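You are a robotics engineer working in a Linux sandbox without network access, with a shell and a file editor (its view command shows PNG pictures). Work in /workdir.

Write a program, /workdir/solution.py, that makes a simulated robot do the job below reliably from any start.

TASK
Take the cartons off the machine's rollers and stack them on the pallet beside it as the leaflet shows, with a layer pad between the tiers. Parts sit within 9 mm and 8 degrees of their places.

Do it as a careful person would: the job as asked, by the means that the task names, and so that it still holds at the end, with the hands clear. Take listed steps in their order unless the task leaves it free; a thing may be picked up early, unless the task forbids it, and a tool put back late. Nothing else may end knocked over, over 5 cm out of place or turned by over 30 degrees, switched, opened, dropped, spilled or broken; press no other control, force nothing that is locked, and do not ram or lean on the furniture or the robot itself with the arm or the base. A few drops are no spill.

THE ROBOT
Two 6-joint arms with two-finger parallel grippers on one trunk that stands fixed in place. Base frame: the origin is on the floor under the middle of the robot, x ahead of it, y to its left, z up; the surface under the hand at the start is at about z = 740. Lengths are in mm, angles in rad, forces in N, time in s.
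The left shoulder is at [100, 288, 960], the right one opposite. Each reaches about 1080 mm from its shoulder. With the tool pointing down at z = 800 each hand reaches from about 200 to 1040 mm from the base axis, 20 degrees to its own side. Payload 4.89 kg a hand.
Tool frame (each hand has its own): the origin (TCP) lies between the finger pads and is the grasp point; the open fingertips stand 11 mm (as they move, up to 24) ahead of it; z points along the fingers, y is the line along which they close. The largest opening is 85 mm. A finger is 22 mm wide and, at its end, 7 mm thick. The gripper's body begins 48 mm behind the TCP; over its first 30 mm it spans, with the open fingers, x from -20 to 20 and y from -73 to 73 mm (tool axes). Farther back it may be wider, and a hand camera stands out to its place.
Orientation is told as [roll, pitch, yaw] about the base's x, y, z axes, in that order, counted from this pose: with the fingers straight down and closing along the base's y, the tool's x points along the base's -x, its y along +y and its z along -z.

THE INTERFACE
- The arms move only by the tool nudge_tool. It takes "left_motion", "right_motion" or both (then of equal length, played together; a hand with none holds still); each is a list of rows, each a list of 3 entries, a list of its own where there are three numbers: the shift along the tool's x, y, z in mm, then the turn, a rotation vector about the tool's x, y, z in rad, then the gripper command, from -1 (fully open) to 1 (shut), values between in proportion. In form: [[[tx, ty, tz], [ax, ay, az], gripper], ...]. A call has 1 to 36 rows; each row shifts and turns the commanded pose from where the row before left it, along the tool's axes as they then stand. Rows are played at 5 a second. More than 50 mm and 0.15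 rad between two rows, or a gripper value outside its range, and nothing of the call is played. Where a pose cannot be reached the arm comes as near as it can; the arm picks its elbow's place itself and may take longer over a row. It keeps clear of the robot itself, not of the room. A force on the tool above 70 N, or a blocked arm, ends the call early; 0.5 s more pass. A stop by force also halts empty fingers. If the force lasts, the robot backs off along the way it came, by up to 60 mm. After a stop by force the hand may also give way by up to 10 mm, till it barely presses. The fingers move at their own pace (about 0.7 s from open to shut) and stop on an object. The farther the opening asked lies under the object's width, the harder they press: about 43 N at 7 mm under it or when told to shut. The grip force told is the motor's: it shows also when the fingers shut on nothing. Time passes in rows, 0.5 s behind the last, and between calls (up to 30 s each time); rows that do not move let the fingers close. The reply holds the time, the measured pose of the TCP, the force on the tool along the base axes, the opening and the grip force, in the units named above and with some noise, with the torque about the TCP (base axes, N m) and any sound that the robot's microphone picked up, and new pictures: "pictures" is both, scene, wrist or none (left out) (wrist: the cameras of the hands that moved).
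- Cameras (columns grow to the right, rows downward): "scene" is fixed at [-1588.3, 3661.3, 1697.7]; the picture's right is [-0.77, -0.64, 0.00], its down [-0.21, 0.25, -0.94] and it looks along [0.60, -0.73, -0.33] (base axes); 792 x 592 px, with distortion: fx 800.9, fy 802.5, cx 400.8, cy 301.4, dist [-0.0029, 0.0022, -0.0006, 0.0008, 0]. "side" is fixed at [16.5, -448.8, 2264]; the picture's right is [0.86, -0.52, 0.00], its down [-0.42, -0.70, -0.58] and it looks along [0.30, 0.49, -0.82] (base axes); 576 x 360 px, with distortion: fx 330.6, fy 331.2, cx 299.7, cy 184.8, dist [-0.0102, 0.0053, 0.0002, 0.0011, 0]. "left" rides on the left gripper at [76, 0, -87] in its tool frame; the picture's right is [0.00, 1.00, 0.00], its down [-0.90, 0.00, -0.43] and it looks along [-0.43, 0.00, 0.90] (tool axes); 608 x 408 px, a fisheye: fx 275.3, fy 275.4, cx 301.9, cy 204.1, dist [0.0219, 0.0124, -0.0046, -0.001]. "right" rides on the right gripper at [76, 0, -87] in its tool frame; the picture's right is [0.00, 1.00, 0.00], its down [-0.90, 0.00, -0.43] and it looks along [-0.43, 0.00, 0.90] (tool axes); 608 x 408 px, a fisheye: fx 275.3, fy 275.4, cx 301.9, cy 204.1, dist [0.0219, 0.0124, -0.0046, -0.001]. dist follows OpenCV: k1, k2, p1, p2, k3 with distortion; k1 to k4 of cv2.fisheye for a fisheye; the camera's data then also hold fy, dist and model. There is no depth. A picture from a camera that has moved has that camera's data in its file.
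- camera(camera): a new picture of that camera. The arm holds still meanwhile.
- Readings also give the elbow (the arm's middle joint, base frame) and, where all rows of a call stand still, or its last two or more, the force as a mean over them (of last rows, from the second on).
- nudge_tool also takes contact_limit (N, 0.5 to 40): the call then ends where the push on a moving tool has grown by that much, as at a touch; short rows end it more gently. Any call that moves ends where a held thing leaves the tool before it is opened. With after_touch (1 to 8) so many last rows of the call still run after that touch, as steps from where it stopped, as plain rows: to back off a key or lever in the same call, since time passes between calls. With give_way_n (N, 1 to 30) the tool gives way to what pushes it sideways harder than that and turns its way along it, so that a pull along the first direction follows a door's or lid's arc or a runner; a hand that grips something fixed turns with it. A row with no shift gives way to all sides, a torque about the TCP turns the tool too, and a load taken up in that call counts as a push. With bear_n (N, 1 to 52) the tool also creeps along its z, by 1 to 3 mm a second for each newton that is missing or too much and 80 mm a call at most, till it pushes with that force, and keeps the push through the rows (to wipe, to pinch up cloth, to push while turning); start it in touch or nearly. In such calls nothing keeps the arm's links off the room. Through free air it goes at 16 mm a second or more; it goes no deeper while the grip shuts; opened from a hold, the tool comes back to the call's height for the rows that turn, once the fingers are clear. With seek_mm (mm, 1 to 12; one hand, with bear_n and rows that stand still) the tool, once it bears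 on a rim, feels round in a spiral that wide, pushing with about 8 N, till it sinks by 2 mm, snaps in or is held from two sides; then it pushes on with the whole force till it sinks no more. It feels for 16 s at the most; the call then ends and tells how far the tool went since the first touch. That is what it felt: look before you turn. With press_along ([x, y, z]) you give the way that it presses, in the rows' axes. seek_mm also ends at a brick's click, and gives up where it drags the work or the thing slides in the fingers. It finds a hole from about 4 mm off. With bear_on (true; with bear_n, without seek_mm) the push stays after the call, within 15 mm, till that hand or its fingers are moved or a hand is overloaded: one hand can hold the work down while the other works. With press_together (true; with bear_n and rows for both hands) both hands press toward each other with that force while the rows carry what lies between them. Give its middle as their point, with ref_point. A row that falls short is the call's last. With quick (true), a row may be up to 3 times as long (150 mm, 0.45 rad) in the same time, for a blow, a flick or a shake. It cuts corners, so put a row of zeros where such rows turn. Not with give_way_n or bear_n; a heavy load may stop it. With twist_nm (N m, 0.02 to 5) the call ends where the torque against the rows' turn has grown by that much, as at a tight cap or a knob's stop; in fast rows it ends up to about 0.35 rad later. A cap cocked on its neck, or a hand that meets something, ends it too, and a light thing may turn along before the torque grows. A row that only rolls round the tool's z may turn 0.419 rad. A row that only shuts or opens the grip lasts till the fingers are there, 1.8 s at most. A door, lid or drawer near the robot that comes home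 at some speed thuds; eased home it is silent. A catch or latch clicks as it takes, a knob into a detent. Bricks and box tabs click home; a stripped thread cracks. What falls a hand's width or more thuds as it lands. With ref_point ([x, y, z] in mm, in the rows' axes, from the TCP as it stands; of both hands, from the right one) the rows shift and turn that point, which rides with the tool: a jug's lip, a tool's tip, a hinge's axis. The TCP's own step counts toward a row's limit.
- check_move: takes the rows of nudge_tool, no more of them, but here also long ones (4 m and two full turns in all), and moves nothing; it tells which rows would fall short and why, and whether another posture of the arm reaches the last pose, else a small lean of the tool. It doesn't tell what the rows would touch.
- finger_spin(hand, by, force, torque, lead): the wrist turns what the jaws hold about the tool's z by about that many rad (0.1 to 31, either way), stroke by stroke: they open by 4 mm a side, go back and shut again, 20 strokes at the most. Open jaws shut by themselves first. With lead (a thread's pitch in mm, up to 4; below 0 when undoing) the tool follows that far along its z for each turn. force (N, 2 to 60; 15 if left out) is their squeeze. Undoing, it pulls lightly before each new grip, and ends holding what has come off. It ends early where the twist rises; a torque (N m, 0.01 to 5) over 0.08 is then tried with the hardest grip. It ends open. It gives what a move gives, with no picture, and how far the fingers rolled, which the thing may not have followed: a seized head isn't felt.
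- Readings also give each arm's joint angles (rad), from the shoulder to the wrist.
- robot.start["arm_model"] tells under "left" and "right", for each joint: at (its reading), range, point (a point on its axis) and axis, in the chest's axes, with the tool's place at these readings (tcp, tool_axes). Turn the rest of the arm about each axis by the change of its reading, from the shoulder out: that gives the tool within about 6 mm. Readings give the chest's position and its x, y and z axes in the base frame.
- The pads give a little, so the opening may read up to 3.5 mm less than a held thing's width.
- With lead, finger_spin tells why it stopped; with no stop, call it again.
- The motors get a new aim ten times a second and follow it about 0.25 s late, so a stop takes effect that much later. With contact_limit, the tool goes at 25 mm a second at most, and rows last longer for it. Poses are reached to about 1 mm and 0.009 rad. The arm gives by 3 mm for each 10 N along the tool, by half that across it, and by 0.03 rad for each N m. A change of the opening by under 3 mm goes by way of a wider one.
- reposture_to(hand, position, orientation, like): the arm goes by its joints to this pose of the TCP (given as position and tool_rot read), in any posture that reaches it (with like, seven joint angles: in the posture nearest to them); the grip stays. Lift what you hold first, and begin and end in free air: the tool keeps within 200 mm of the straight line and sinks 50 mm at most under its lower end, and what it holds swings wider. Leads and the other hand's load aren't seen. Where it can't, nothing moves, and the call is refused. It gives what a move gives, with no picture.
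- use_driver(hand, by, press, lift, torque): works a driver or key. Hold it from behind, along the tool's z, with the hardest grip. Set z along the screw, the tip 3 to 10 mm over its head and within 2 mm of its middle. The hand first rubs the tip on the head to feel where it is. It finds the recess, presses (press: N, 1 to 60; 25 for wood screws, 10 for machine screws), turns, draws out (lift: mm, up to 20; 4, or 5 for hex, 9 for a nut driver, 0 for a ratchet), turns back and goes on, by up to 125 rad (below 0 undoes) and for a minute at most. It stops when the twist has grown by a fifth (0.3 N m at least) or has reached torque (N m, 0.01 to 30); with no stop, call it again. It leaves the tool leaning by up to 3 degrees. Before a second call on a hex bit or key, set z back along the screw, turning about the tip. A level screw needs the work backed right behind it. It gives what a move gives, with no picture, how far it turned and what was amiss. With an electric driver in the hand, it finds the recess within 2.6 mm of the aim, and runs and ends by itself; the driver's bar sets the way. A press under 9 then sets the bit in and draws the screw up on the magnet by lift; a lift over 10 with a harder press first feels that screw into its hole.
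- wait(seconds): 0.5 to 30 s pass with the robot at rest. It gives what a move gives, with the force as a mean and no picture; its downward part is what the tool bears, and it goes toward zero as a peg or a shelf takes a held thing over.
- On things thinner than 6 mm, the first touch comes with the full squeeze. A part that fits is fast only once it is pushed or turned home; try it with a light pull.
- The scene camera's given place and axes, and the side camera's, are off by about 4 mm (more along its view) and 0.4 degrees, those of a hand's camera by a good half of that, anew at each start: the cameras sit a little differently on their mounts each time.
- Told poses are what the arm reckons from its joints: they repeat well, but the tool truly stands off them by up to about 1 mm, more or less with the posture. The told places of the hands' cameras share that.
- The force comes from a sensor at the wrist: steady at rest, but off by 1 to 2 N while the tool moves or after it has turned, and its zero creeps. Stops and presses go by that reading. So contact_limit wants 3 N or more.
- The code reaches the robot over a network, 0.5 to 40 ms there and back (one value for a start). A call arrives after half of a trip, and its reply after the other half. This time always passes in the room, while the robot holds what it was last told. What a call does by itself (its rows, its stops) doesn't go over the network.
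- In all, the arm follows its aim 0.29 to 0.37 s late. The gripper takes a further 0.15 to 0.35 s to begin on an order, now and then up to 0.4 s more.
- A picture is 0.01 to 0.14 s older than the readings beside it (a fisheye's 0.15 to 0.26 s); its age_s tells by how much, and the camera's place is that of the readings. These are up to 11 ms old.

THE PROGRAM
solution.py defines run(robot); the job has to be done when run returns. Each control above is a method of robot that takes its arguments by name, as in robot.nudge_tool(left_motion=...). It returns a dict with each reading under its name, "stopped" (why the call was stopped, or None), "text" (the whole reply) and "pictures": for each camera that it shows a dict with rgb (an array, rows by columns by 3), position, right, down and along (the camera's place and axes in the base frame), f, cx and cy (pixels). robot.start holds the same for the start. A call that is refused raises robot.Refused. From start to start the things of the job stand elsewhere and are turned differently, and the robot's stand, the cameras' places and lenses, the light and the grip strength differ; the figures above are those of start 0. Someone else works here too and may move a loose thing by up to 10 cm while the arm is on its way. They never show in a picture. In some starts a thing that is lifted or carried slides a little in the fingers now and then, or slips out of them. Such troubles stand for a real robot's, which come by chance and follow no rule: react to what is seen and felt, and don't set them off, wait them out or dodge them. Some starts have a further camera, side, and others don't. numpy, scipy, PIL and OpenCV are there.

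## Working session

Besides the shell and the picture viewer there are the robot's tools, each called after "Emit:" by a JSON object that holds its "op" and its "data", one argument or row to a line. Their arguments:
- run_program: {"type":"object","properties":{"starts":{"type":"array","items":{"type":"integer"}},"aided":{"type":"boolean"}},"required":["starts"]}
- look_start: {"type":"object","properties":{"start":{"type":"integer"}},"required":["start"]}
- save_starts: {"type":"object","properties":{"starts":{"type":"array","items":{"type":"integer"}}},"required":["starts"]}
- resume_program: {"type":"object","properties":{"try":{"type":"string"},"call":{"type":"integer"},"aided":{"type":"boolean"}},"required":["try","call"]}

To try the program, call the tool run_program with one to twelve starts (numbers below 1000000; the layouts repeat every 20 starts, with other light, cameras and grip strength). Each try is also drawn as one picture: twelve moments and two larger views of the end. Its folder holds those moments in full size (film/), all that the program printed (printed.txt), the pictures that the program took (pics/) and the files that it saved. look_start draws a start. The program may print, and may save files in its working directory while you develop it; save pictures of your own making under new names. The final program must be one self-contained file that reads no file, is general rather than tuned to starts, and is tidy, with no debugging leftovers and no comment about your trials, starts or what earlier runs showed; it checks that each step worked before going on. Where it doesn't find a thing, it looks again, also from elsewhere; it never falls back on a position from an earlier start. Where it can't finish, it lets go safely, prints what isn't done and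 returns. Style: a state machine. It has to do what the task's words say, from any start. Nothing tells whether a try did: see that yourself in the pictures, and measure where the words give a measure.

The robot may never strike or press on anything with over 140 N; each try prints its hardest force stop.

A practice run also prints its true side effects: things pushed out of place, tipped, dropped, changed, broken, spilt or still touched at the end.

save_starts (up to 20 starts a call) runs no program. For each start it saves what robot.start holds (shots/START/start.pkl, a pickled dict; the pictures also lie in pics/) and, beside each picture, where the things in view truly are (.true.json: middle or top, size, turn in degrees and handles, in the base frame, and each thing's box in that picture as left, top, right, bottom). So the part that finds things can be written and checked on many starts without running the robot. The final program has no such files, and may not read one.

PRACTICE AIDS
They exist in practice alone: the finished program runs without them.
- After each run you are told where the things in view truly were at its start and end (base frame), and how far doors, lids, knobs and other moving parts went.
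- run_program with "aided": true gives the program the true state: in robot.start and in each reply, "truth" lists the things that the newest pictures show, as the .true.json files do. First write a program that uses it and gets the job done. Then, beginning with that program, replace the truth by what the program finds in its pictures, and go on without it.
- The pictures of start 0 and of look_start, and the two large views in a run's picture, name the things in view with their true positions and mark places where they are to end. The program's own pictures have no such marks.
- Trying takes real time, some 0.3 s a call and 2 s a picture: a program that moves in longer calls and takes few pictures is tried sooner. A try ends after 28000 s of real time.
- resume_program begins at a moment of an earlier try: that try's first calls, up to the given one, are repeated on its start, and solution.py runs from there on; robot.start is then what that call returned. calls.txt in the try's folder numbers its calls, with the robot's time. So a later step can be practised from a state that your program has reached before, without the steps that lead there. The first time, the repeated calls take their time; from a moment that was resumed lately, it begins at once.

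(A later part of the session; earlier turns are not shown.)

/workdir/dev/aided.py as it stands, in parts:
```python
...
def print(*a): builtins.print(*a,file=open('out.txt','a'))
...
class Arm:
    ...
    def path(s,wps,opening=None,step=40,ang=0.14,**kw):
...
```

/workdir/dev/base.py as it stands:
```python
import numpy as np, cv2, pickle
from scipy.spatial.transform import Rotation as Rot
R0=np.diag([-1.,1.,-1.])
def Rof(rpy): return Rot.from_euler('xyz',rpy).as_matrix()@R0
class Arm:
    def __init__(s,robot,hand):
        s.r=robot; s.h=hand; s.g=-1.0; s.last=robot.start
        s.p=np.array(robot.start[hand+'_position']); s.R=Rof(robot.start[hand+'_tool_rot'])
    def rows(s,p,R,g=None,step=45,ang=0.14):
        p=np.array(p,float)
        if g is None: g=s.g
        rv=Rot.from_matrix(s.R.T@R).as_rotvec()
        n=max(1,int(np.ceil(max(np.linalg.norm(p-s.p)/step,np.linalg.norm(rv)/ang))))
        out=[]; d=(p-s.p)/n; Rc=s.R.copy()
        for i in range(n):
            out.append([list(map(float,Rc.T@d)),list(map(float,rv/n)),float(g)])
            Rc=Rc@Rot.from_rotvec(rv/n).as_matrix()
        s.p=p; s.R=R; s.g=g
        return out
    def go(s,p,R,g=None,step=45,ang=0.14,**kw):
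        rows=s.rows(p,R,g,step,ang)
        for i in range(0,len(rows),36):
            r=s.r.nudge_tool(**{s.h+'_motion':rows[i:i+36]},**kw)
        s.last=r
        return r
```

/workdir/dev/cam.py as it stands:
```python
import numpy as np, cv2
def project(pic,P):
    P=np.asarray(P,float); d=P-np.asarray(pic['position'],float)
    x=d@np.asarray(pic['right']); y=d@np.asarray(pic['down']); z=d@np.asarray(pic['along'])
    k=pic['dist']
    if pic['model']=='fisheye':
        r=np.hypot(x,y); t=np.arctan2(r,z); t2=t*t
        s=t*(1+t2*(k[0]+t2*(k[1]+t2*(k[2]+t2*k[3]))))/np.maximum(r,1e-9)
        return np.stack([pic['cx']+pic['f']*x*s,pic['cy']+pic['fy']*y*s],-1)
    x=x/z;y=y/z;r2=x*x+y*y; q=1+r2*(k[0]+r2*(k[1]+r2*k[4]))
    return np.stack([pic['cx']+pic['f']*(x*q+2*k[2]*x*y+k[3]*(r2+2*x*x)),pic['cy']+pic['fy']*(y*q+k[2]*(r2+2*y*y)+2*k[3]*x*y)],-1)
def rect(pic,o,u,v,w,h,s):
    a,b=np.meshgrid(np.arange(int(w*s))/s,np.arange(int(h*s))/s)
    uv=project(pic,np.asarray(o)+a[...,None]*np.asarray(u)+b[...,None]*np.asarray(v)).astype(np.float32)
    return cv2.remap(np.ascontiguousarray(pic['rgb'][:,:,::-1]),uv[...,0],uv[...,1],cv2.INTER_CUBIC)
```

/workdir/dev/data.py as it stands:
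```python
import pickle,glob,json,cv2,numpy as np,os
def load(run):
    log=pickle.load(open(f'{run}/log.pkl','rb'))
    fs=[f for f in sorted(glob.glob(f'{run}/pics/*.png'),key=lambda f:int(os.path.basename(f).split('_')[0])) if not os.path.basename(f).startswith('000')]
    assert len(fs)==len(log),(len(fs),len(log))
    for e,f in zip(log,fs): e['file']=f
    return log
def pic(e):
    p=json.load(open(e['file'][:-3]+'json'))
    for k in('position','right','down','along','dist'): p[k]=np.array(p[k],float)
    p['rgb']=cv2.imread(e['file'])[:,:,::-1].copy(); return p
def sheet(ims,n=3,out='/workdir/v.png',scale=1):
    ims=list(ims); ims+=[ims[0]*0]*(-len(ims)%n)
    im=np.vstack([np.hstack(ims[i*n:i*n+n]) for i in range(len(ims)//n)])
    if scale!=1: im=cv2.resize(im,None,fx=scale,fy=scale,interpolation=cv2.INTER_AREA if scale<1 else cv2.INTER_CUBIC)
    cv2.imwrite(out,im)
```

Emit:
{"op": "run_program", "data": {
  "starts": [0,3,9,13,14,19],
  "aided": true
}}

```text
start 0: the program ran to its end; ended at 334 s after 250 calls; force stops 0; side effects: none; picture: runs/008_start0/film.png
truly, at the start (base frame, mm): small brown carton middle [547.0, 182.0, 816.0], turned 0.0 degrees; small brown carton middle [783.0, 182.0, 816.0], turned 1.0 degrees; small brown carton middle [665.0, 434.0, 816.0], turned 1.0 degrees; small brown carton middle [547.0, 350.0, 816.0], turned 1.0 degrees; layer pad middle [546.0, -279.0, 751.0], turned 159.0 degrees; small brown carton middle [783.0, 434.0, 816.0], turned 1.0 degrees; small brown carton middle [665.0, 350.0, 816.0], turned 1.0 degrees; small brown carton middle [546.0, 274.0, 816.0], turned 2.0 degrees; small brown carton middle [665.0, 266.0, 816.0], turned 0.0 degrees; layer pad middle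 [787.0, -290.0, 751.0], turned -90.0 degrees; small white carton middle [547.0, 434.0, 812.0], turned 1.0 degrees; small white carton middle [665.0, 182.0, 812.0], turned 1.0 degrees; small white carton middle [783.0, 350.0, 812.0], turned 0.0 degrees; small white carton middle [783.0, 266.0, 812.0], turned -1.0 degrees; small pallet middle [685.0, -32.0, 759.0], turned -90.0 degrees
truly, at the end (base frame, mm): small brown carton middle [659.0, -88.0, 802.0], turned 0.0 degrees; small brown carton middle [742.0, -59.0, 802.0], turned -90.0 degrees; small brown carton middle [657.0, 25.0, 853.0], turned 0.0 degrees; small brown carton middle [711.0, -89.0, 853.0], turned 0.0 degrees; layer pad middle [684.0, -32.0, 837.0], turned 180.0 degrees; small brown carton middle [628.0, -59.0, 853.0], turned -90.0 degrees; small brown carton middle [742.0, -5.0, 853.0], turned -89.0 degrees; small brown carton middle [711.0, 26.0, 802.0], turned 0.0 degrees; small brown carton middle [628.0, -5.0, 802.0], turned -89.0 degrees; layer pad middle [684.0, -32.0, 888.0], turned -90.0 degrees; small white carton middle [629.0, -5.0, 900.0], turned -90.0 degrees; small white carton middle [658.0, -89.0, 900.0], turned 0.0 degrees; small white carton middle [712.0, 25.0, 900.0], turned 0.0 degrees; small white carton middle [742.0, -59.0, 900.0], turned -90.0 degrees

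start 3: the program ran to its end; ended at 355 s after 275 calls; force stops 0; side effects: none; picture: runs/008_start3/film.png
truly, at the start (base frame, mm): small brown carton middle [447.0, 82.0, 816.0], turned 0.0 degrees; small brown carton middle [683.0, 82.0, 816.0], turned 1.0 degrees; small brown carton middle [565.0, 334.0, 816.0], turned 1.0 degrees; small brown carton middle [447.0, 250.0, 816.0], turned 1.0 degrees; layer pad middle [467.0, -441.0, 751.0], turned 64.0 degrees; small brown carton middle [683.0, 334.0, 816.0], turned 1.0 degrees; small brown carton middle [565.0, 250.0, 816.0], turned 1.0 degrees; small brown carton middle [447.0, 166.0, 816.0], turned 1.0 degrees; small brown carton middle [565.0, 166.0, 816.0], turned 0.0 degrees; layer pad middle [690.0, -389.0, 751.0], turned -91.0 degrees; small white carton middle [447.0, 334.0, 812.0], turned 1.0 degrees; small white carton middle [565.0, 82.0, 812.0], turned 1.0 degrees; small white carton middle [683.0, 250.0, 812.0], turned 0.0 degrees; small white carton middle [683.0, 166.0, 812.0], turned -1.0 degrees; small pallet middle [585.0, -132.0, 759.0], turned -90.0 degrees; leaflet middle [916.0, -424.0, 873.0], turned -97.0 degrees
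truly, at the end (base frame, mm): small brown carton middle [559.0, -189.0, 802.0], turned 0.0 degrees; small brown carton middle [643.0, -160.0, 802.0], turned -90.0 degrees; small brown carton middle [557.0, -81.0, 853.0], turned 4.0 degrees; small brown carton middle [612.0, -190.0, 853.0], turned 0.0 degrees; layer pad middle [586.0, -132.0, 837.0], turned 89.0 degrees; small brown carton middle [530.0, -164.0, 853.0], turned -89.0 degrees; small brown carton middle [642.0, -104.0, 853.0], turned -90.0 degrees; small brown carton middle [613.0, -75.0, 802.0], turned 0.0 degrees; small brown carton middle [527.0, -105.0, 802.0], turned -90.0 degrees; layer pad middle [590.0, -141.0, 888.0], turned -85.0 degrees; small white carton middle [511.0, -91.0, 900.0], turned -93.0 degrees; small white carton middle [568.0, -200.0, 900.0], turned 5.0 degrees; small white carton middle [612.0, -82.0, 900.0], turned 5.0 degrees; small white carton middle [649.0, -163.0, 900.0], turned -85.0 degrees

start 9: the program ran to its end; ended at 382 s after 301 calls; force stops 0; side effects: none; picture: runs/008_start9/film.png
truly, at the start (base frame, mm): small brown carton middle [547.0, 82.0, 816.0], turned 0.0 degrees; small brown carton middle [783.0, 82.0, 816.0], turned 1.0 degrees; small brown carton middle [665.0, 334.0, 816.0], turned 1.0 degrees; small brown carton middle [545.0, 264.0, 816.0], turned 2.0 degrees; layer pad middle [569.0, -407.0, 751.0], turned -91.0 degrees; small brown carton middle [783.0, 334.0, 816.0], turned 1.0 degrees; small brown carton middle [665.0, 250.0, 816.0], turned 1.0 degrees; small brown carton middle [546.0, 162.0, 816.0], turned -1.0 degrees; small brown carton middle [665.0, 166.0, 816.0], turned 0.0 degrees; layer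 pad middle [783.0, -384.0, 751.0], turned 83.0 degrees; small white carton middle [547.0, 334.0, 812.0], turned 1.0 degrees; small white carton middle [665.0, 82.0, 812.0], turned 1.0 degrees; small white carton middle [783.0, 250.0, 812.0], turned 0.0 degrees; small white carton middle [783.0, 166.0, 812.0], turned -1.0 degrees; small pallet middle [685.0, -132.0, 759.0], turned -90.0 degrees
truly, at the end (base frame, mm): small brown carton middle [658.0, -189.0, 802.0], turned 0.0 degrees; small brown carton middle [742.0, -160.0, 802.0], turned -90.0 degrees; small brown carton middle [665.0, 334.0, 816.0], turned 1.0 degrees; small brown carton middle [628.0, -159.0, 853.0], turned -90.0 degrees; layer pad middle [685.0, -132.0, 837.0], turned -90.0 degrees; small brown carton middle [783.0, 334.0, 816.0], turned 1.0 degrees; small brown carton middle [713.0, -188.0, 853.0], turned 0.0 degrees; small brown carton middle [712.0, -74.0, 802.0], turned 0.0 degrees; small brown carton middle [629.0, -105.0, 802.0], turned -90.0 degrees; layer pad middle [686.0, -132.0, 888.0], turned 90.0 degrees; small white carton middle [628.0, -105.0, 900.0], turned -90.0 degrees; small white carton middle [658.0, -189.0, 900.0], turned 1.0 degrees; small white carton middle [713.0, -75.0, 900.0], turned -1.0 degrees; small white carton middle [743.0, -160.0, 900.0], turned -90.0 degrees

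start 13: the program ran to its end; ended at 329 s after 250 calls; force stops 0; side effects: none; picture: runs/008_start13/film.png
truly, at the start (base frame, mm): small brown carton middle [447.0, 182.0, 816.0], turned 0.0 degrees; small brown carton middle [683.0, 182.0, 816.0], turned 1.0 degrees; small brown carton middle [565.0, 434.0, 816.0], turned 1.0 degrees; small brown carton middle [447.0, 350.0, 816.0], turned 1.0 degrees; layer pad middle [478.0, -305.0, 751.0], turned -90.0 degrees; small brown carton middle [683.0, 434.0, 816.0], turned 1.0 degrees; small brown carton middle [565.0, 350.0, 816.0], turned 1.0 degrees; small brown carton middle [447.0, 266.0, 816.0], turned 1.0 degrees; small brown carton middle [565.0, 266.0, 816.0], turned 0.0 degrees; layer pad middle [686.0, -274.0, 751.0], turned -97.0 degrees; small white carton middle [447.0, 434.0, 812.0], turned 1.0 degrees; small white carton middle [565.0, 182.0, 812.0], turned 1.0 degrees; small white carton middle [683.0, 350.0, 812.0], turned 0.0 degrees; small white carton middle [683.0, 266.0, 812.0], turned -1.0 degrees; small pallet middle [585.0, -32.0, 759.0], turned -90.0 degrees; leaflet middle [903.0, -180.0, 873.0], turned -87.0 degrees
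truly, at the end (base frame, mm): small brown carton middle [559.0, -90.0, 802.0], turned 0.0 degrees; small brown carton middle [642.0, -59.0, 802.0], turned -90.0 degrees; small brown carton middle [559.0, 25.0, 853.0], turned 0.0 degrees; small brown carton middle [612.0, -88.0, 853.0], turned 0.0 degrees; layer pad middle [586.0, -33.0, 837.0], turned -90.0 degrees; small brown carton middle [529.0, -59.0, 853.0], turned -90.0 degrees; small brown carton middle [643.0, -4.0, 853.0], turned -90.0 degrees; small brown carton middle [611.0, 25.0, 802.0], turned 0.0 degrees; small brown carton middle [529.0, -5.0, 802.0], turned -90.0 degrees; layer pad middle [585.0, -32.0, 888.0], turned -89.0 degrees; small white carton middle [529.0, -5.0, 900.0], turned -90.0 degrees; small white carton middle [558.0, -89.0, 900.0], turned 0.0 degrees; small white carton middle [613.0, 25.0, 900.0], turned 0.0 degrees; small white carton middle [643.0, -59.0, 900.0], turned -90.0 degrees

start 14: the program ran to its end; ended at 393 s after 292 calls; force stops 0; side effects: none; picture: runs/008_start14/film.png
truly, at the start (base frame, mm): small brown carton middle [597.0, 182.0, 816.0], turned 0.0 degrees; small brown carton middle [833.0, 182.0, 816.0], turned 1.0 degrees; small brown carton middle [715.0, 434.0, 816.0], turned 1.0 degrees; small brown carton middle [597.0, 350.0, 816.0], turned 1.0 degrees; layer pad middle [626.0, -329.0, 751.0], turned -89.0 degrees; small brown carton middle [833.0, 434.0, 816.0], turned 1.0 degrees; small brown carton middle [715.0, 350.0, 816.0], turned 1.0 degrees; small brown carton middle [597.0, 266.0, 816.0], turned 1.0 degrees; small brown carton middle [715.0, 266.0, 816.0], turned 0.0 degrees; layer pad middle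 [836.0, -261.0, 751.0], turned 163.0 degrees; small white carton middle [597.0, 434.0, 812.0], turned 1.0 degrees; small white carton middle [715.0, 182.0, 812.0], turned 1.0 degrees; small white carton middle [833.0, 350.0, 812.0], turned 0.0 degrees; small white carton middle [833.0, 266.0, 812.0], turned -1.0 degrees; small pallet middle [735.0, -32.0, 759.0], turned -90.0 degrees
truly, at the end (base frame, mm): small brown carton middle [645.0, 99.0, 775.0], turned 0.0 degrees; small brown carton middle [709.0, -89.0, 802.0], turned 0.0 degrees; small brown carton middle [678.0, -59.0, 853.0], turned -90.0 degrees; small brown carton middle [677.0, -5.0, 802.0], turned -90.0 degrees; layer pad middle [735.0, -31.0, 837.0], turned -91.0 degrees; small brown carton middle [708.0, 25.0, 853.0], turned 0.0 degrees; small brown carton middle [792.0, -4.0, 853.0], turned -90.0 degrees; small brown carton middle [793.0, -58.0, 802.0], turned -90.0 degrees; small brown carton middle [763.0, 25.0, 802.0], turned 0.0 degrees; layer pad middle [735.0, -32.0, 888.0], turned 180.0 degrees; small white carton middle [678.0, -5.0, 900.0], turned -90.0 degrees; small white carton middle [707.0, -89.0, 900.0], turned 0.0 degrees; small white carton middle [762.0, 25.0, 900.0], turned 0.0 degrees; small white carton middle [792.0, -60.0, 900.0], turned -90.0 degrees

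start 19: the program ran to its end; ended at 331 s after 260 calls; force stops 0; side effects: none; picture: runs/008_start19/film.png
truly, at the start (base frame, mm): small brown carton middle [397.0, 182.0, 816.0], turned 0.0 degrees; small brown carton middle [633.0, 182.0, 816.0], turned 1.0 degrees; small brown carton middle [515.0, 434.0, 816.0], turned 1.0 degrees; small brown carton middle [397.0, 350.0, 816.0], turned 1.0 degrees; layer pad middle [436.0, -263.0, 751.0], turned 179.0 degrees; small brown carton middle [633.0, 434.0, 816.0], turned 1.0 degrees; small brown carton middle [515.0, 350.0, 816.0], turned 1.0 degrees; small brown carton middle [397.0, 266.0, 816.0], turned 1.0 degrees; small brown carton middle [515.0, 266.0, 816.0], turned 0.0 degrees; layer pad middle [664.0, -320.0, 751.0], turned 85.0 degrees; small white carton middle [397.0, 434.0, 812.0], turned 1.0 degrees; small white carton middle [515.0, 182.0, 812.0], turned 1.0 degrees; small white carton middle [633.0, 350.0, 812.0], turned 0.0 degrees; small white carton middle [633.0, 266.0, 812.0], turned -1.0 degrees; small pallet middle [535.0, -32.0, 759.0], turned -90.0 degrees; leaflet middle [888.0, -236.0, 873.0], turned -91.0 degrees
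truly, at the end (base frame, mm): small brown carton middle [509.0, -90.0, 802.0], turned 0.0 degrees; small brown carton middle [592.0, -59.0, 802.0], turned -90.0 degrees; small brown carton middle [510.0, 21.0, 853.0], turned 2.0 degrees; small brown carton middle [562.0, -89.0, 853.0], turned 0.0 degrees; layer pad middle [535.0, -32.0, 837.0], turned -180.0 degrees; small brown carton middle [479.0, -61.0, 853.0], turned -89.0 degrees; small brown carton middle [592.0, -5.0, 853.0], turned -90.0 degrees; small brown carton middle [562.0, 25.0, 802.0], turned 0.0 degrees; small brown carton middle [478.0, -5.0, 802.0], turned -90.0 degrees; layer pad middle [537.0, -34.0, 888.0], turned 91.0 degrees; small white carton middle [475.0, 3.0, 900.0], turned -90.0 degrees; small white carton middle [511.0, -92.0, 900.0], turned 0.0 degrees; small white carton middle [566.0, 22.0, 900.0], turned 0.0 degrees; small white carton middle [595.0, -62.0, 900.0], turned -90.0 degrees
```

```bash
cd /workdir; for f in runs/008*/out.txt; do echo $f; grep -v '^placed\|^pad ' $f | cut -c1-600; done
```

```text
runs/008_start0/out.txt
runs/008_start13/out.txt
SLID 275.8 -15.0 (array([ 15.,  -0., -15.]), 0, -1.0) (array([ 15.,   0., -17.]), 3, -90.0)
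PLACE dz 4.2999999999999545 stopped in row 4 (left hand): the force on the tool changed by as much as was asked; the commanded pose now lies on the row's line, as far along as the tool got
runs/008_start14/out.txt
STOP 30.3 left stopped in row 8 (left hand): the held thing left the tool; the commanded pose is now the measured one [695.7 -24.5 897.4] 0.0
LOST 30.3 (array([-14.,  -0., -18.]), 0, 0.0) (array([ -50.,  123., -122.]), 65, 0.0) 0.0 [695.7 -24.5 897.4]
[('brown', [646.0, 99.0, 775.0], 0.0, 65), ('brown', [833.0, 182.0, 816.0], 1.0, 0), ('brown', [715.0, 434.0, 816.0], 1.0, 0), ('brown', [597.0, 350.0, 816.0], 1.0, 0), ('brown', [833.0, 434.0, 816.0], 1.0, 0), ('brown', [715.0, 350.0, 816.0], 1.0, 0), ('brown', [597.0, 266.0, 816.0], 1.0, 0), ('brown', [715.0, 266.0, 816.0], 0.0, 0), ('white', [597.0, 434.0, 812.0], 1.0, 0), ('white', [715.0, 182.0, 812.0], 1.0, 0), ('white', [833.0, 350.0, 812.0], 0.0, 0), ('white', [833.0, 266.0, 812.0], -1.0, 0)]
SLID 69.5 -15.0 (array([ 16.,  -0., -19.]), 0, 0.0) (array([ 16.,   0., -23.]), 6, -90.0)
PLACE dz 7.5 stopped in row 4 (left hand): the force on the tool changed by as much as was asked; the commanded pose now lies on the row's line, as far along as the tool got
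STOP 164.5 left stopped in row 3 (left hand): the held thing left the tool; the commanded pose is now the measured one [700.4 349.5 933.1] 0.0
LOST 164.5 (array([ -19.,   13., -117.]), 0, -2.0) (array([ -19.,   13., -117.]), 0, -2.0) 0.0 [700.4 349.5 933.1]
[('brown', [646.0, 99.0, 775.0], 0.0, 65), ('brown', [709.0, -89.0, 802.0], 0.0, 0), ('brown', [715.0, 434.0, 816.0], 1.0, 0), ('brown', [677.0, -5.0, 802.0], -90.0, 0), ('brown', [833.0, 434.0, 816.0], 1.0, 0), ('brown', [681.0, 362.0, 816.0], -2.0, 0), ('brown', [793.0, -58.0, 802.0], -90.0, 0), ('brown', [763.0, 25.0, 802.0], 0.0, 0), ('white', [597.0, 434.0, 812.0], 1.0, 0), ('white', [715.0, 182.0, 812.0], 1.0, 0), ('white', [833.0, 350.0, 812.0], 0.0, 0), ('white', [833.0, 266.0, 812.0], -1.0, 0)]
TOUCH on way down 173.5 [ 0.39086241 -0.32349245 15.        ]
TOUCH on way down 181.3 [ 0.19086241  0.07650755 15.2       ]
TOUCH on way down 189.1 [ 0.19086241 -0.32349245 15.5       ]
STOP 224.1 left stopped in row 3 (left hand): the held thing left the tool; the commanded pose is now the measured one [729.9 434.9 933.9] 0.0
LOST 224.1 (array([ -10.,    3., -100.]), 30, 3.0) (array([ -10.,    3., -100.]), 30, 3.0) 0.0 [729.9 434.9 933.9]
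[('brown', [646.0, 99.0, 775.0], 0.0, 65), ('brown', [709.0, -89.0, 802.0], 0.0, 0), ('brown', [720.0, 438.0, 834.0], 3.0, 30), ('brown', [677.0, -5.0, 802.0], -90.0, 0), ('brown', [833.0, 434.0, 816.0], 1.0, 0), ('brown', [792.0, -4.0, 853.0], -90.0, 0), ('brown', [793.0, -58.0, 802.0], -90.0, 0), ('brown', [763.0, 25.0, 802.0], 0.0, 0), ('white', [597.0, 434.0, 812.0], 1.0, 0), ('white', [715.0, 182.0, 812.0], 1.0, 0), ('white', [833.0, 350.0, 812.0], 0.0, 0), ('white', [833.0, 266.0, 812.0], -1.0, 0)]
SLID 261.9 -15.0 (array([ 16.,   0., -19.]), 0, 0.0) (array([ 15.,   0., -21.]), 3, -90.0)
PLACE dz 4.600000000000023 stopped in row 4 (left hand): the force on the tool changed by as much as was asked; the commanded pose now lies on the row's line, as far along as the tool got
runs/008_start19/out.txt
MOVED at grip 265.9 {'name': 'small white carton', 'centre': [633.0, 266.0, 812.0], 'size': [110.0, 50.0, 40.0], 'yaw': -1.0, 'tilt': 0, 'foot_top_z': [792.0, 832.0]} {'name': 'small white carton', 'centre': [633.0, 350.0, 812.0], 'size': [110.0, 50.0, 40.0], 'yaw': 0.0, 'tilt': 0, 'foot_top_z': [792.0, 832.0]} 0.0
SLID 321.3 15.0 (array([ -8.,  -0., -51.]), 34, 2.0) (array([-14.,  -0., -48.]), 24, -89.0)
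PLACE dz 34.10000000000002 stopped in row 2 (left hand): the force on the tool changed by as much as was asked; the commanded pose now lies on the row's line, as far along as the tool got
runs/008_start3/out.txt
SLID 54.7 -15.0 (array([ 15.,  -0., -19.]), 1, 1.0) (array([ 15.,  -0., -20.]), 2, -90.0)
PLACE dz 3.2999999999999545 stopped in row 4 (left hand): the force on the tool changed by as much as was asked; the commanded pose now lies on the row's line, as far along as the tool got
SLID 167.1 15.0 (array([-15.,  -1., -19.]), 0, 1.0) (array([-14.,  -1., -22.]), 5, -90.0)
PLACE dz 6.7000000000000455 stopped in row 4 (left hand): the force on the tool changed by as much as was asked; the commanded pose now lies on the row's line, as far along as the tool got
STOP 208.4 left stopped in row 3 (left hand): the held thing left the tool; the commanded pose is now the measured one [658.1 296.6 931.9] 0.0
LOST 208.4 (array([  13.,   -1., -118.]), 0, 1.0) (array([  19.,   39., -116.]), 0, 1.0) 0.0 [658.1 296.6 931.9]
[('brown', [559.0, -189.0, 802.0], 0.0, 0), ('brown', [643.0, -160.0, 802.0], -90.0, 0), ('brown', [557.0, -76.0, 853.0], 0.0, 0), ('brown', [612.0, -190.0, 853.0], 0.0, 0), ('brown', [681.0, 333.0, 816.0], 1.0, 0), ('brown', [642.0, -104.0, 853.0], -90.0, 0), ('brown', [613.0, -75.0, 802.0], 0.0, 0), ('brown', [527.0, -105.0, 802.0], -90.0, 0), ('white', [447.0, 334.0, 812.0], 1.0, 0), ('white', [565.0, 82.0, 812.0], 1.0, 0), ('white', [683.0, 250.0, 812.0], 0.0, 0), ('white', [683.0, 166.0, 812.0], -1.0, 0)]
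STOP 245.3 right stopped in row 2 (right hand): the held thing left the tool; the commanded pose is now the measured one [ 689.8 -389.7  928.2] 0.0
LOSTPAD 245.3 [ 689.8 -389.7  928.2] [{'name': 'layer pad', 'centre': [586.0, -132.0, 837.0], 'size': [170.0, 170.0, 22.0], 'yaw': 89.0, 'tilt': 0, 'foot_top_z': [826.0, 848.0]}, {'name': 'layer pad', 'centre': [689.0, -389.0, 751.0], 'size': [170.0, 170.0, 22.0], 'yaw': -90.0, 'tilt': 0, 'foot_top_z': [740.0, 762.0]}]
SLID 344.1 15.0 (array([  7.,  -1., -63.]), 61, 2.0) (array([-21.,  -0., -51.]), 21, -90.0)
PLACE dz 28.200000000000045 stopped in row 2 (left hand): the force on the tool changed by as much as was asked; the commanded pose now lies on the row's line, as far along as the tool got
runs/008_start9/out.txt
SLID 29.6 15.0 (array([-15.,   0., -19.]), 0, 1.0) (array([-15.,   0., -20.]), 3, 0.0)
PLACE dz 5.0 stopped in row 4 (left hand): the force on the tool changed by as much as was asked; the commanded pose now lies on the row's line, as far along as the tool got
TOUCH on way down 161.3 [0.30913759 0.07650755 6.7       ]
TOUCH on way down 169.3 [ 0.60913759 -0.12349245  7.        ]
TOUCH on way down 177.2 [-0.09086241 -0.42349245  6.5       ]
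TOUCH on way down 185.2 [0.10913759 0.07650755 6.4       ]
TOUCH on way down 193.2 [-0.39086241  0.37650755  6.9       ]
TOUCH on way down 201.1 [0.40913759 0.07650755 6.5       ]
TOUCH on way down 209.1 [ 0.00913759 -0.22349245  6.5       ]
TOUCH on way down 217.1 [0.40913759 0.17650755 6.2       ]
TOUCH on way down 225.2 [-0.40913759  0.02349245  6.8       ]
TOUCH on way down 233.4 [-0.00913759  0.22349245  6.7       ]
SLID 247.7 -15.0 (array([ 16.,   0., -20.]), 0, 2.0) (array([ 15.,  -0., -21.]), 3, -90.0)
PLACE dz 5.600000000000023 stopped in row 4 (left hand): the force on the tool changed by as much as was asked; the commanded pose now lies on the row's line, as far along as the tool got
PLACE dz 7.600000000000023 stopped in row 4 (left hand): the force on the tool changed by as much as was asked; the commanded pose now lies on the row's line, as far along as the tool got
STOP 336.2 left stopped in row 9 (left hand): the held thing left the tool; the commanded pose is now the measured one [706.1 -37.4 967.8] 0.0
SOUND 336.2 ['heard: thud']
LOST 336.2 (array([ 14.,   0., -16.]), 0, 0.0) (array([  37., -123.,  -68.]), 0, -90.0) 0.0 [706.1 -37.4 967.8]
[('brown', [658.0, -189.0, 802.0], 0.0, 0), ('brown', [742.0, -160.0, 802.0], -90.0, 0), ('brown', [665.0, 334.0, 816.0], 1.0, 0), ('brown', [628.0, -159.0, 853.0], -90.0, 0), ('brown', [783.0, 334.0, 816.0], 1.0, 0), ('brown', [714.0, -188.0, 853.0], 0.0, 0), ('brown', [712.0, -74.0, 802.0], 0.0, 0), ('brown', [629.0, -105.0, 802.0], -90.0, 0), ('white', [548.0, 337.0, 812.0], 1.0, 0), ('white', [658.0, -189.0, 900.0], 1.0, 0), ('white', [753.0, 111.0, 812.0], 1.0, 0), ('white', [743.0, -160.0, 900.0], -90.0, 0)]
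```

```bash
cd /workdir
cat > dev/events.py <<'E'
import sys,pickle,numpy as np
def events(run,t0=0,t1=1e9):
    TR=pickle.load(open(run+'/tr.pkl','rb')); prev=None
    for t,h,p,o,T,st,txt in TR:
        if not T: continue
        cur={(x['name'][6:11],tuple(x['centre']),x['yaw'],x['tilt']) for x in T}
        if t0<=t<=t1:
            new=[c for c in cur if c not in seen]
            print(t,h,p,o,(st or '')[:60],new)
        if prev is None: seen=set()
        seen|=cur; prev=cur
events(sys.argv[1],float(sys.argv[2]),float(sys.argv[3]))
E
python3 dev/events.py runs/008_start19 258 272 | sed 's/\.0\b//g'; echo;  python3 dev/events.py runs/008_start19 311 326 | sed 's/\.0\b//g'; echo; python3 dev/events.py runs/008_start3 334 350| sed 's/\.0\b//g'; echo; python3 dev/events.py runs/008_start9 330 340| sed 's/\.0\b//g'
python3 - <<'E'
import sys; sys.path.insert(0,'dev')
from data import *
ims=[]
for run,a,b in(('008_start19',311,323),('008_start3',335,345),('008_start19',260,266)):
    ims+=[cv2.imread(e['file']) for e in load('runs/'+run) if a<e['t']<b and e['tag'] in('pre','gripped','over')]
ims+=[cv2.imread(e['file']) for e in load('runs/008_start14') if e['tag']=='lost']
ims+=[cv2.imread(e['file']) for e in load('runs/008_start9') if e['tag']=='lost']
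sheet(ims,3,scale=0.9)
E
```

```text
259.6 left [533.8, 308.5, 1099.5] 85.2  []
261.4 left [616.9, 266, 911.9] 68  []
262.5 left [618.6, 266.9, 857.1] 68  [('white', (589, 214, 812), -2, 0)]
264.3 left [618.2, 266.3, 826.5] 68  [('white', (571, 192, 812), -2, 0)]
265.9 left [618.2, 266.3, 826.5] 0  []
267.5 left [618.2, 266.3, 826.5] 70.4  []
268.5 left [617.9, 266.5, 906.8] 70.4  []
270.4 left [535.9, 307.6, 1100.5] 85.2  []

312.2 left [411, 434.4, 913] 68  []
313.2 left [412.1, 434.7, 857.6] 68  []
315 left [411.9, 433.9, 826.8] 68  []
316.9 left [412, 433.9, 827.2] 49.2  []
318.3 left [411.2, 433.6, 967] 49.2  [('white', (403, 433, 916), 2, 34)]
321.3 left [477.2, -19.6, 968.2] 49.2  [('brown', (479, -61, 853), -89, 0), ('white', (601, -64, 900), -85, 0), ('white', (565, 17, 900), 5, 0), ('white', (477, -6, 920), -89, 24), ('pad', (542, -42, 888), 95, 0), ('brown', (510, 21, 853), 2, 0), ('white', (520, -100, 900), 4, 0)]
322.1 left [475.4, -16, 967] 49.2  [('white', (475, -2, 920), -90, 23), ('white', (518, -98, 900), 3, 0), ('white', (565, 19, 900), 4, 0), ('white', (600, -63, 900), -86, 0), ('pad', (541, -40, 888), 94, 0)]
323.9 left [475.4, -15.8, 948.1] 49.2 stopped in row 2 (left hand): the force on the tool changed  [('white', (511, -92, 900), 0, 0), ('white', (566, 22, 900), 0, 0), ('white', (475, 5, 908), -90, 6), ('white', (595, -62, 900), -90, 0), ('pad', (537, -34, 888), 91, 0)]
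325.1 left [475.4, -15.8, 948.2] 64  [('white', (475, 3, 900), -90, 0)]

334 left [462.6, 334.3, 912.3] 68  []
335.1 left [462.1, 334.6, 857.2] 68  []
336.9 left [462.1, 334.3, 826.7] 68  []
338.8 left [462.1, 334.3, 826.9] 49.2  []
341.1 left [461.3, 334.5, 968.2] 49.2  [('white', (468, 334, 905), 2, 61)]
344.1 left [527.2, -120.3, 967.1] 49.2  [('white', (649, -163, 900), -85, 0), ('white', (527, -99, 916), -90, 21), ('white', (568, -200, 900), 5, 0), ('white', (613, -82, 900), 5, 0), ('pad', (590, -141, 888), -85, 0), ('brown', (557, -81, 853), 4, 0), ('brown', (530, -164, 853), -89, 0)]
345 left [525.7, -123.2, 965.7] 49.2  [('white', (525, -101, 916), -89, 20), ('white', (612, -82, 900), 5, 0)]
347 left [525.6, -123.7, 942.2] 34 stopped in row 2 (left hand): the force on the tool changed  [('white', (519, -92, 901), -91, 5)]
349.2 left [525.8, -123.4, 942.2] 64.4  [('white', (511, -91, 900), -93, 0)]

330.4 left [768.3, 250.4, 827.2] 68  []
332.2 left [767.5, 250.4, 827.5] 49.3  [('white', (782, 251, 812), 0, 0)]
333.7 left [767.8, 249.7, 967.5] 49.3  [('white', (782, 250, 952), 0, 0)]
336.2 left [706.1, -37.4, 967.8] 0 stopped in row 9 (left hand): the held thing left the tool;  [('white', (753, 111, 812), 1, 0)]
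340 left [685.4, 210.3, 1100.5] 85.3  []
```

View /workdir/v.png

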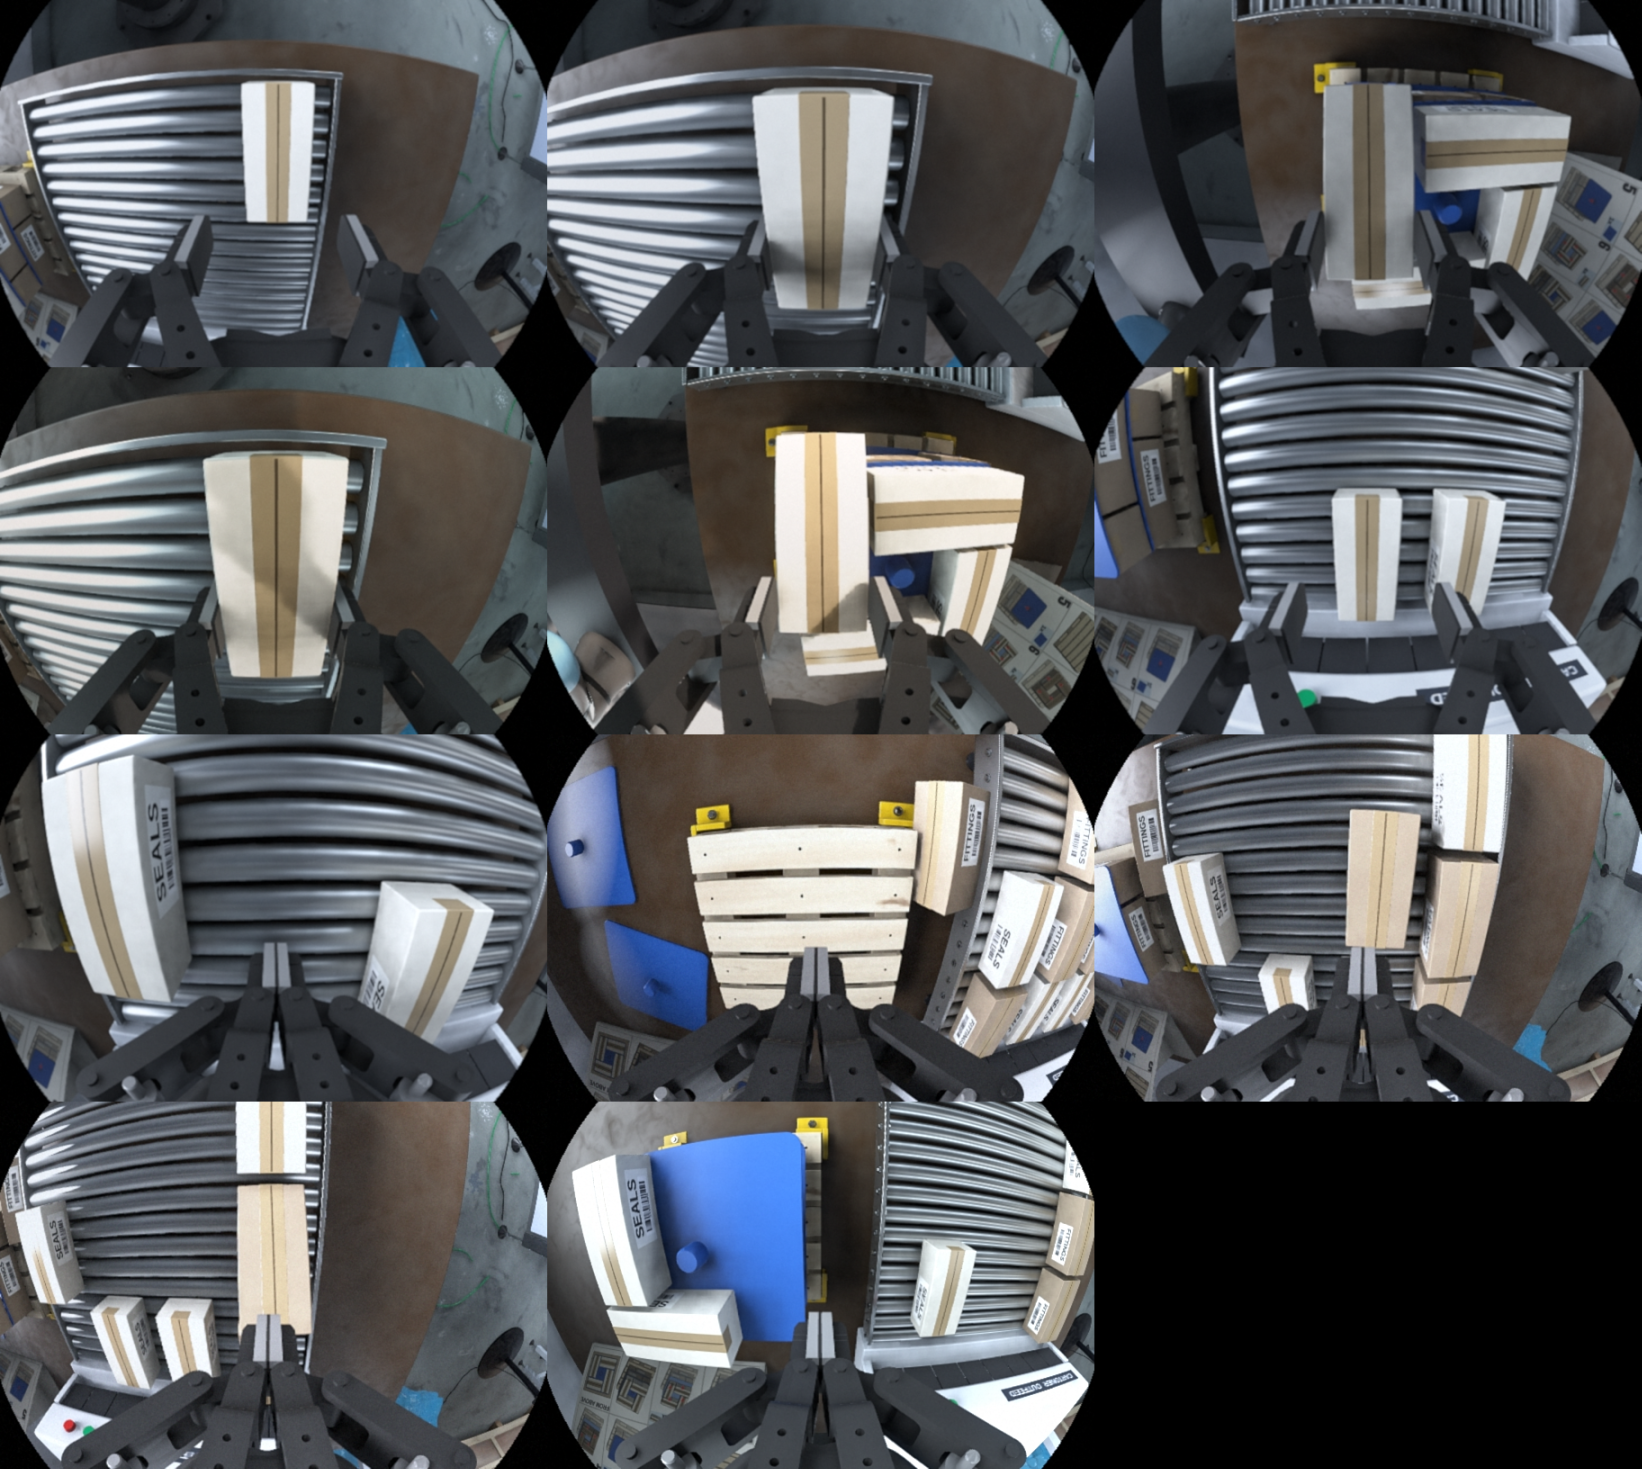

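```bash
cd /workdir; cat dev/base.py > solution.py; cat >> solution.py <<'E'
def run(robot):
    a=Arm(robot,'left'); b=Arm(robot,'right')
    pics={}
    def snap(c,k): 
        r=robot.camera(camera=c); pics[k]=(r['pictures'][c],a.last['left_position'],a.last['left_tool_rot'])
    # right camera looks along +y at the left hand
    Rb=Rof([0,-1.13,np.pi/2])
    def cam(p,R): return np.array(p)-R@np.array([76,0,-87])
    a.go([560,150,1020],Rof([0,0,-np.pi/2]))
    b.go(cam([560,-120,1090],Rb),Rb)
    for o in (85,64,50,0):
        a.go(a.p,a.R,g=1-o/42.5); snap('right',f'front{o}')
    a.go(a.p,R0,g=1-64/42.5); snap('right','side')
    a.go([520,400,1080],R0,g=-1)
    # bed from the side
    R=Rof([0,-0.9,np.pi/2])
    b.go(cam([440,-150,1000],R),R)
    b.go(cam([440,-40,870],R),R); snap('right','stop')
    b.go(cam([600,-60,900],R),R); snap('right','mid')
    b.go(cam([785,-60,900],R),R); snap('right','hood')
    b.go(cam([700,-150,1050],R),R); snap('right','hood2')
    b.go([480,-480,1050],R0)
    for k,p in enumerate(([500,300,1150],[700,300,1150],[600,50,1150],[450,550,1100])):
        a.go(p,Rof([0,0.3,0])); snap('left',f'top{k}')
    pickle.dump(pics,open('pics.pkl','wb'))
E
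```

```text
(no output)
```

Emit:
{"op": "run_program", "data": {
  "starts": [5],
  "aided": true
}}

```text
start 5: the program ran to its end; ended at 36 s after 31 calls; force stops 1, the hardest at 70 N; side effects: none; picture: runs/009_start5/film.png
truly, at the start (base frame, mm): small brown carton middle [497.0, 82.0, 816.0], turned 0.0 degrees; small brown carton middle [733.0, 82.0, 816.0], turned 1.0 degrees; small brown carton middle [615.0, 334.0, 816.0], turned 1.0 degrees; small brown carton middle [497.0, 250.0, 816.0], turned 1.0 degrees; layer pad middle [530.0, -368.0, 751.0], turned 9.0 degrees; small brown carton middle [733.0, 334.0, 816.0], turned 1.0 degrees; small brown carton middle [615.0, 250.0, 816.0], turned 1.0 degrees; small brown carton middle [497.0, 166.0, 816.0], turned 1.0 degrees; small brown carton middle [615.0, 166.0, 816.0], turned 0.0 degrees; layer pad middle [741.0, -355.0, 751.0], turned 85.0 degrees; small white carton middle [497.0, 334.0, 812.0], turned 1.0 degrees; small white carton middle [615.0, 82.0, 812.0], turned 1.0 degrees; small white carton middle [733.0, 250.0, 812.0], turned 0.0 degrees; small white carton middle [733.0, 166.0, 812.0], turned -1.0 degrees; small pallet middle [635.0, -132.0, 759.0], turned -90.0 degrees
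truly, at the end (base frame, mm): small brown carton middle [497.0, 82.0, 816.0], turned 0.0 degrees; small brown carton middle [733.0, 82.0, 816.0], turned 1.0 degrees; small brown carton middle [615.0, 334.0, 816.0], turned 1.0 degrees; small brown carton middle [497.0, 250.0, 816.0], turned 1.0 degrees; layer pad middle [530.0, -368.0, 751.0], turned 9.0 degrees; small brown carton middle [733.0, 334.0, 816.0], turned 1.0 degrees; small brown carton middle [615.0, 250.0, 816.0], turned 1.0 degrees; small brown carton middle [497.0, 166.0, 816.0], turned 1.0 degrees; small brown carton middle [615.0, 166.0, 816.0], turned 0.0 degrees; layer pad middle [741.0, -355.0, 751.0], turned 85.0 degrees; small white carton middle [497.0, 334.0, 812.0], turned 1.0 degrees; small white carton middle [615.0, 82.0, 812.0], turned 1.0 degrees; small white carton middle [733.0, 250.0, 812.0], turned 0.0 degrees; small white carton middle [733.0, 166.0, 812.0], turned -1.0 degrees
```

```bash
cd /workdir; cat >> dev/cam.py <<'E'
def grid(pic,o,u,v,ur,vr,s,step=20,gain=1.0,flipv=True):
    """picture rectified on a plane, with a labelled grid; u to the right, v upward"""
    o=np.array(o,float);u=np.array(u,float);v=np.array(v,float)
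    im=rect(pic,o+u*ur[0]+v*vr[1],u,-v,ur[1]-ur[0],vr[1]-vr[0],s)
    im=(255*np.clip(im/255.*gain,0,1)**0.6).astype(np.uint8); ov=im.copy()
    for a in range(int(np.ceil(ur[0]/step))*step,ur[1],step):
        x=int((a-ur[0])*s); cv2.line(ov,(x,0),(x,9999),(0,255,255),1); cv2.putText(im,str(a),(x+1,10),0,0.35,(0,0,255),1)
    for a in range(int(np.ceil(vr[0]/step))*step,vr[1],step):
        y=int((vr[1]-a)*s); cv2.line(ov,(0,y),(9999,y),(0,255,255),1); cv2.putText(im,str(a),(0,y-1),0,0.35,(0,0,255),1)
    return cv2.addWeighted(im,.75,ov,.25,0)
E
python3 - <<'E'
import sys; sys.path.insert(0,'dev')
from cam import *; from data import sheet
import pickle
P=pickle.load(open('runs/009_start5/pics.pkl','rb'))
ims=[grid(P[f'front{o}'][0],np.array(P[f'front{o}'][1])-[0,11,0],[1,0,0],[0,0,1],(-100,100),(-40,200),2.5) for o in(85,64,50,0)]
ims+=[grid(P['side'][0],P['side'][1],[1,0,0],[0,0,1],(-130,70),(-40,200),2.5)]
sheet(ims,3)
pc=np.array([635,-132,0])
ims=[grid(P[k][0],pc+[0,y,0],[1,0,0],[0,0,1],r,(720,970),3) for k,y,r in(('stop',175,(-280,-30)),('hood',170,(60,310)))]
sheet(ims,2,'/workdir/v2.png')
E
```

```text
(no output)
```

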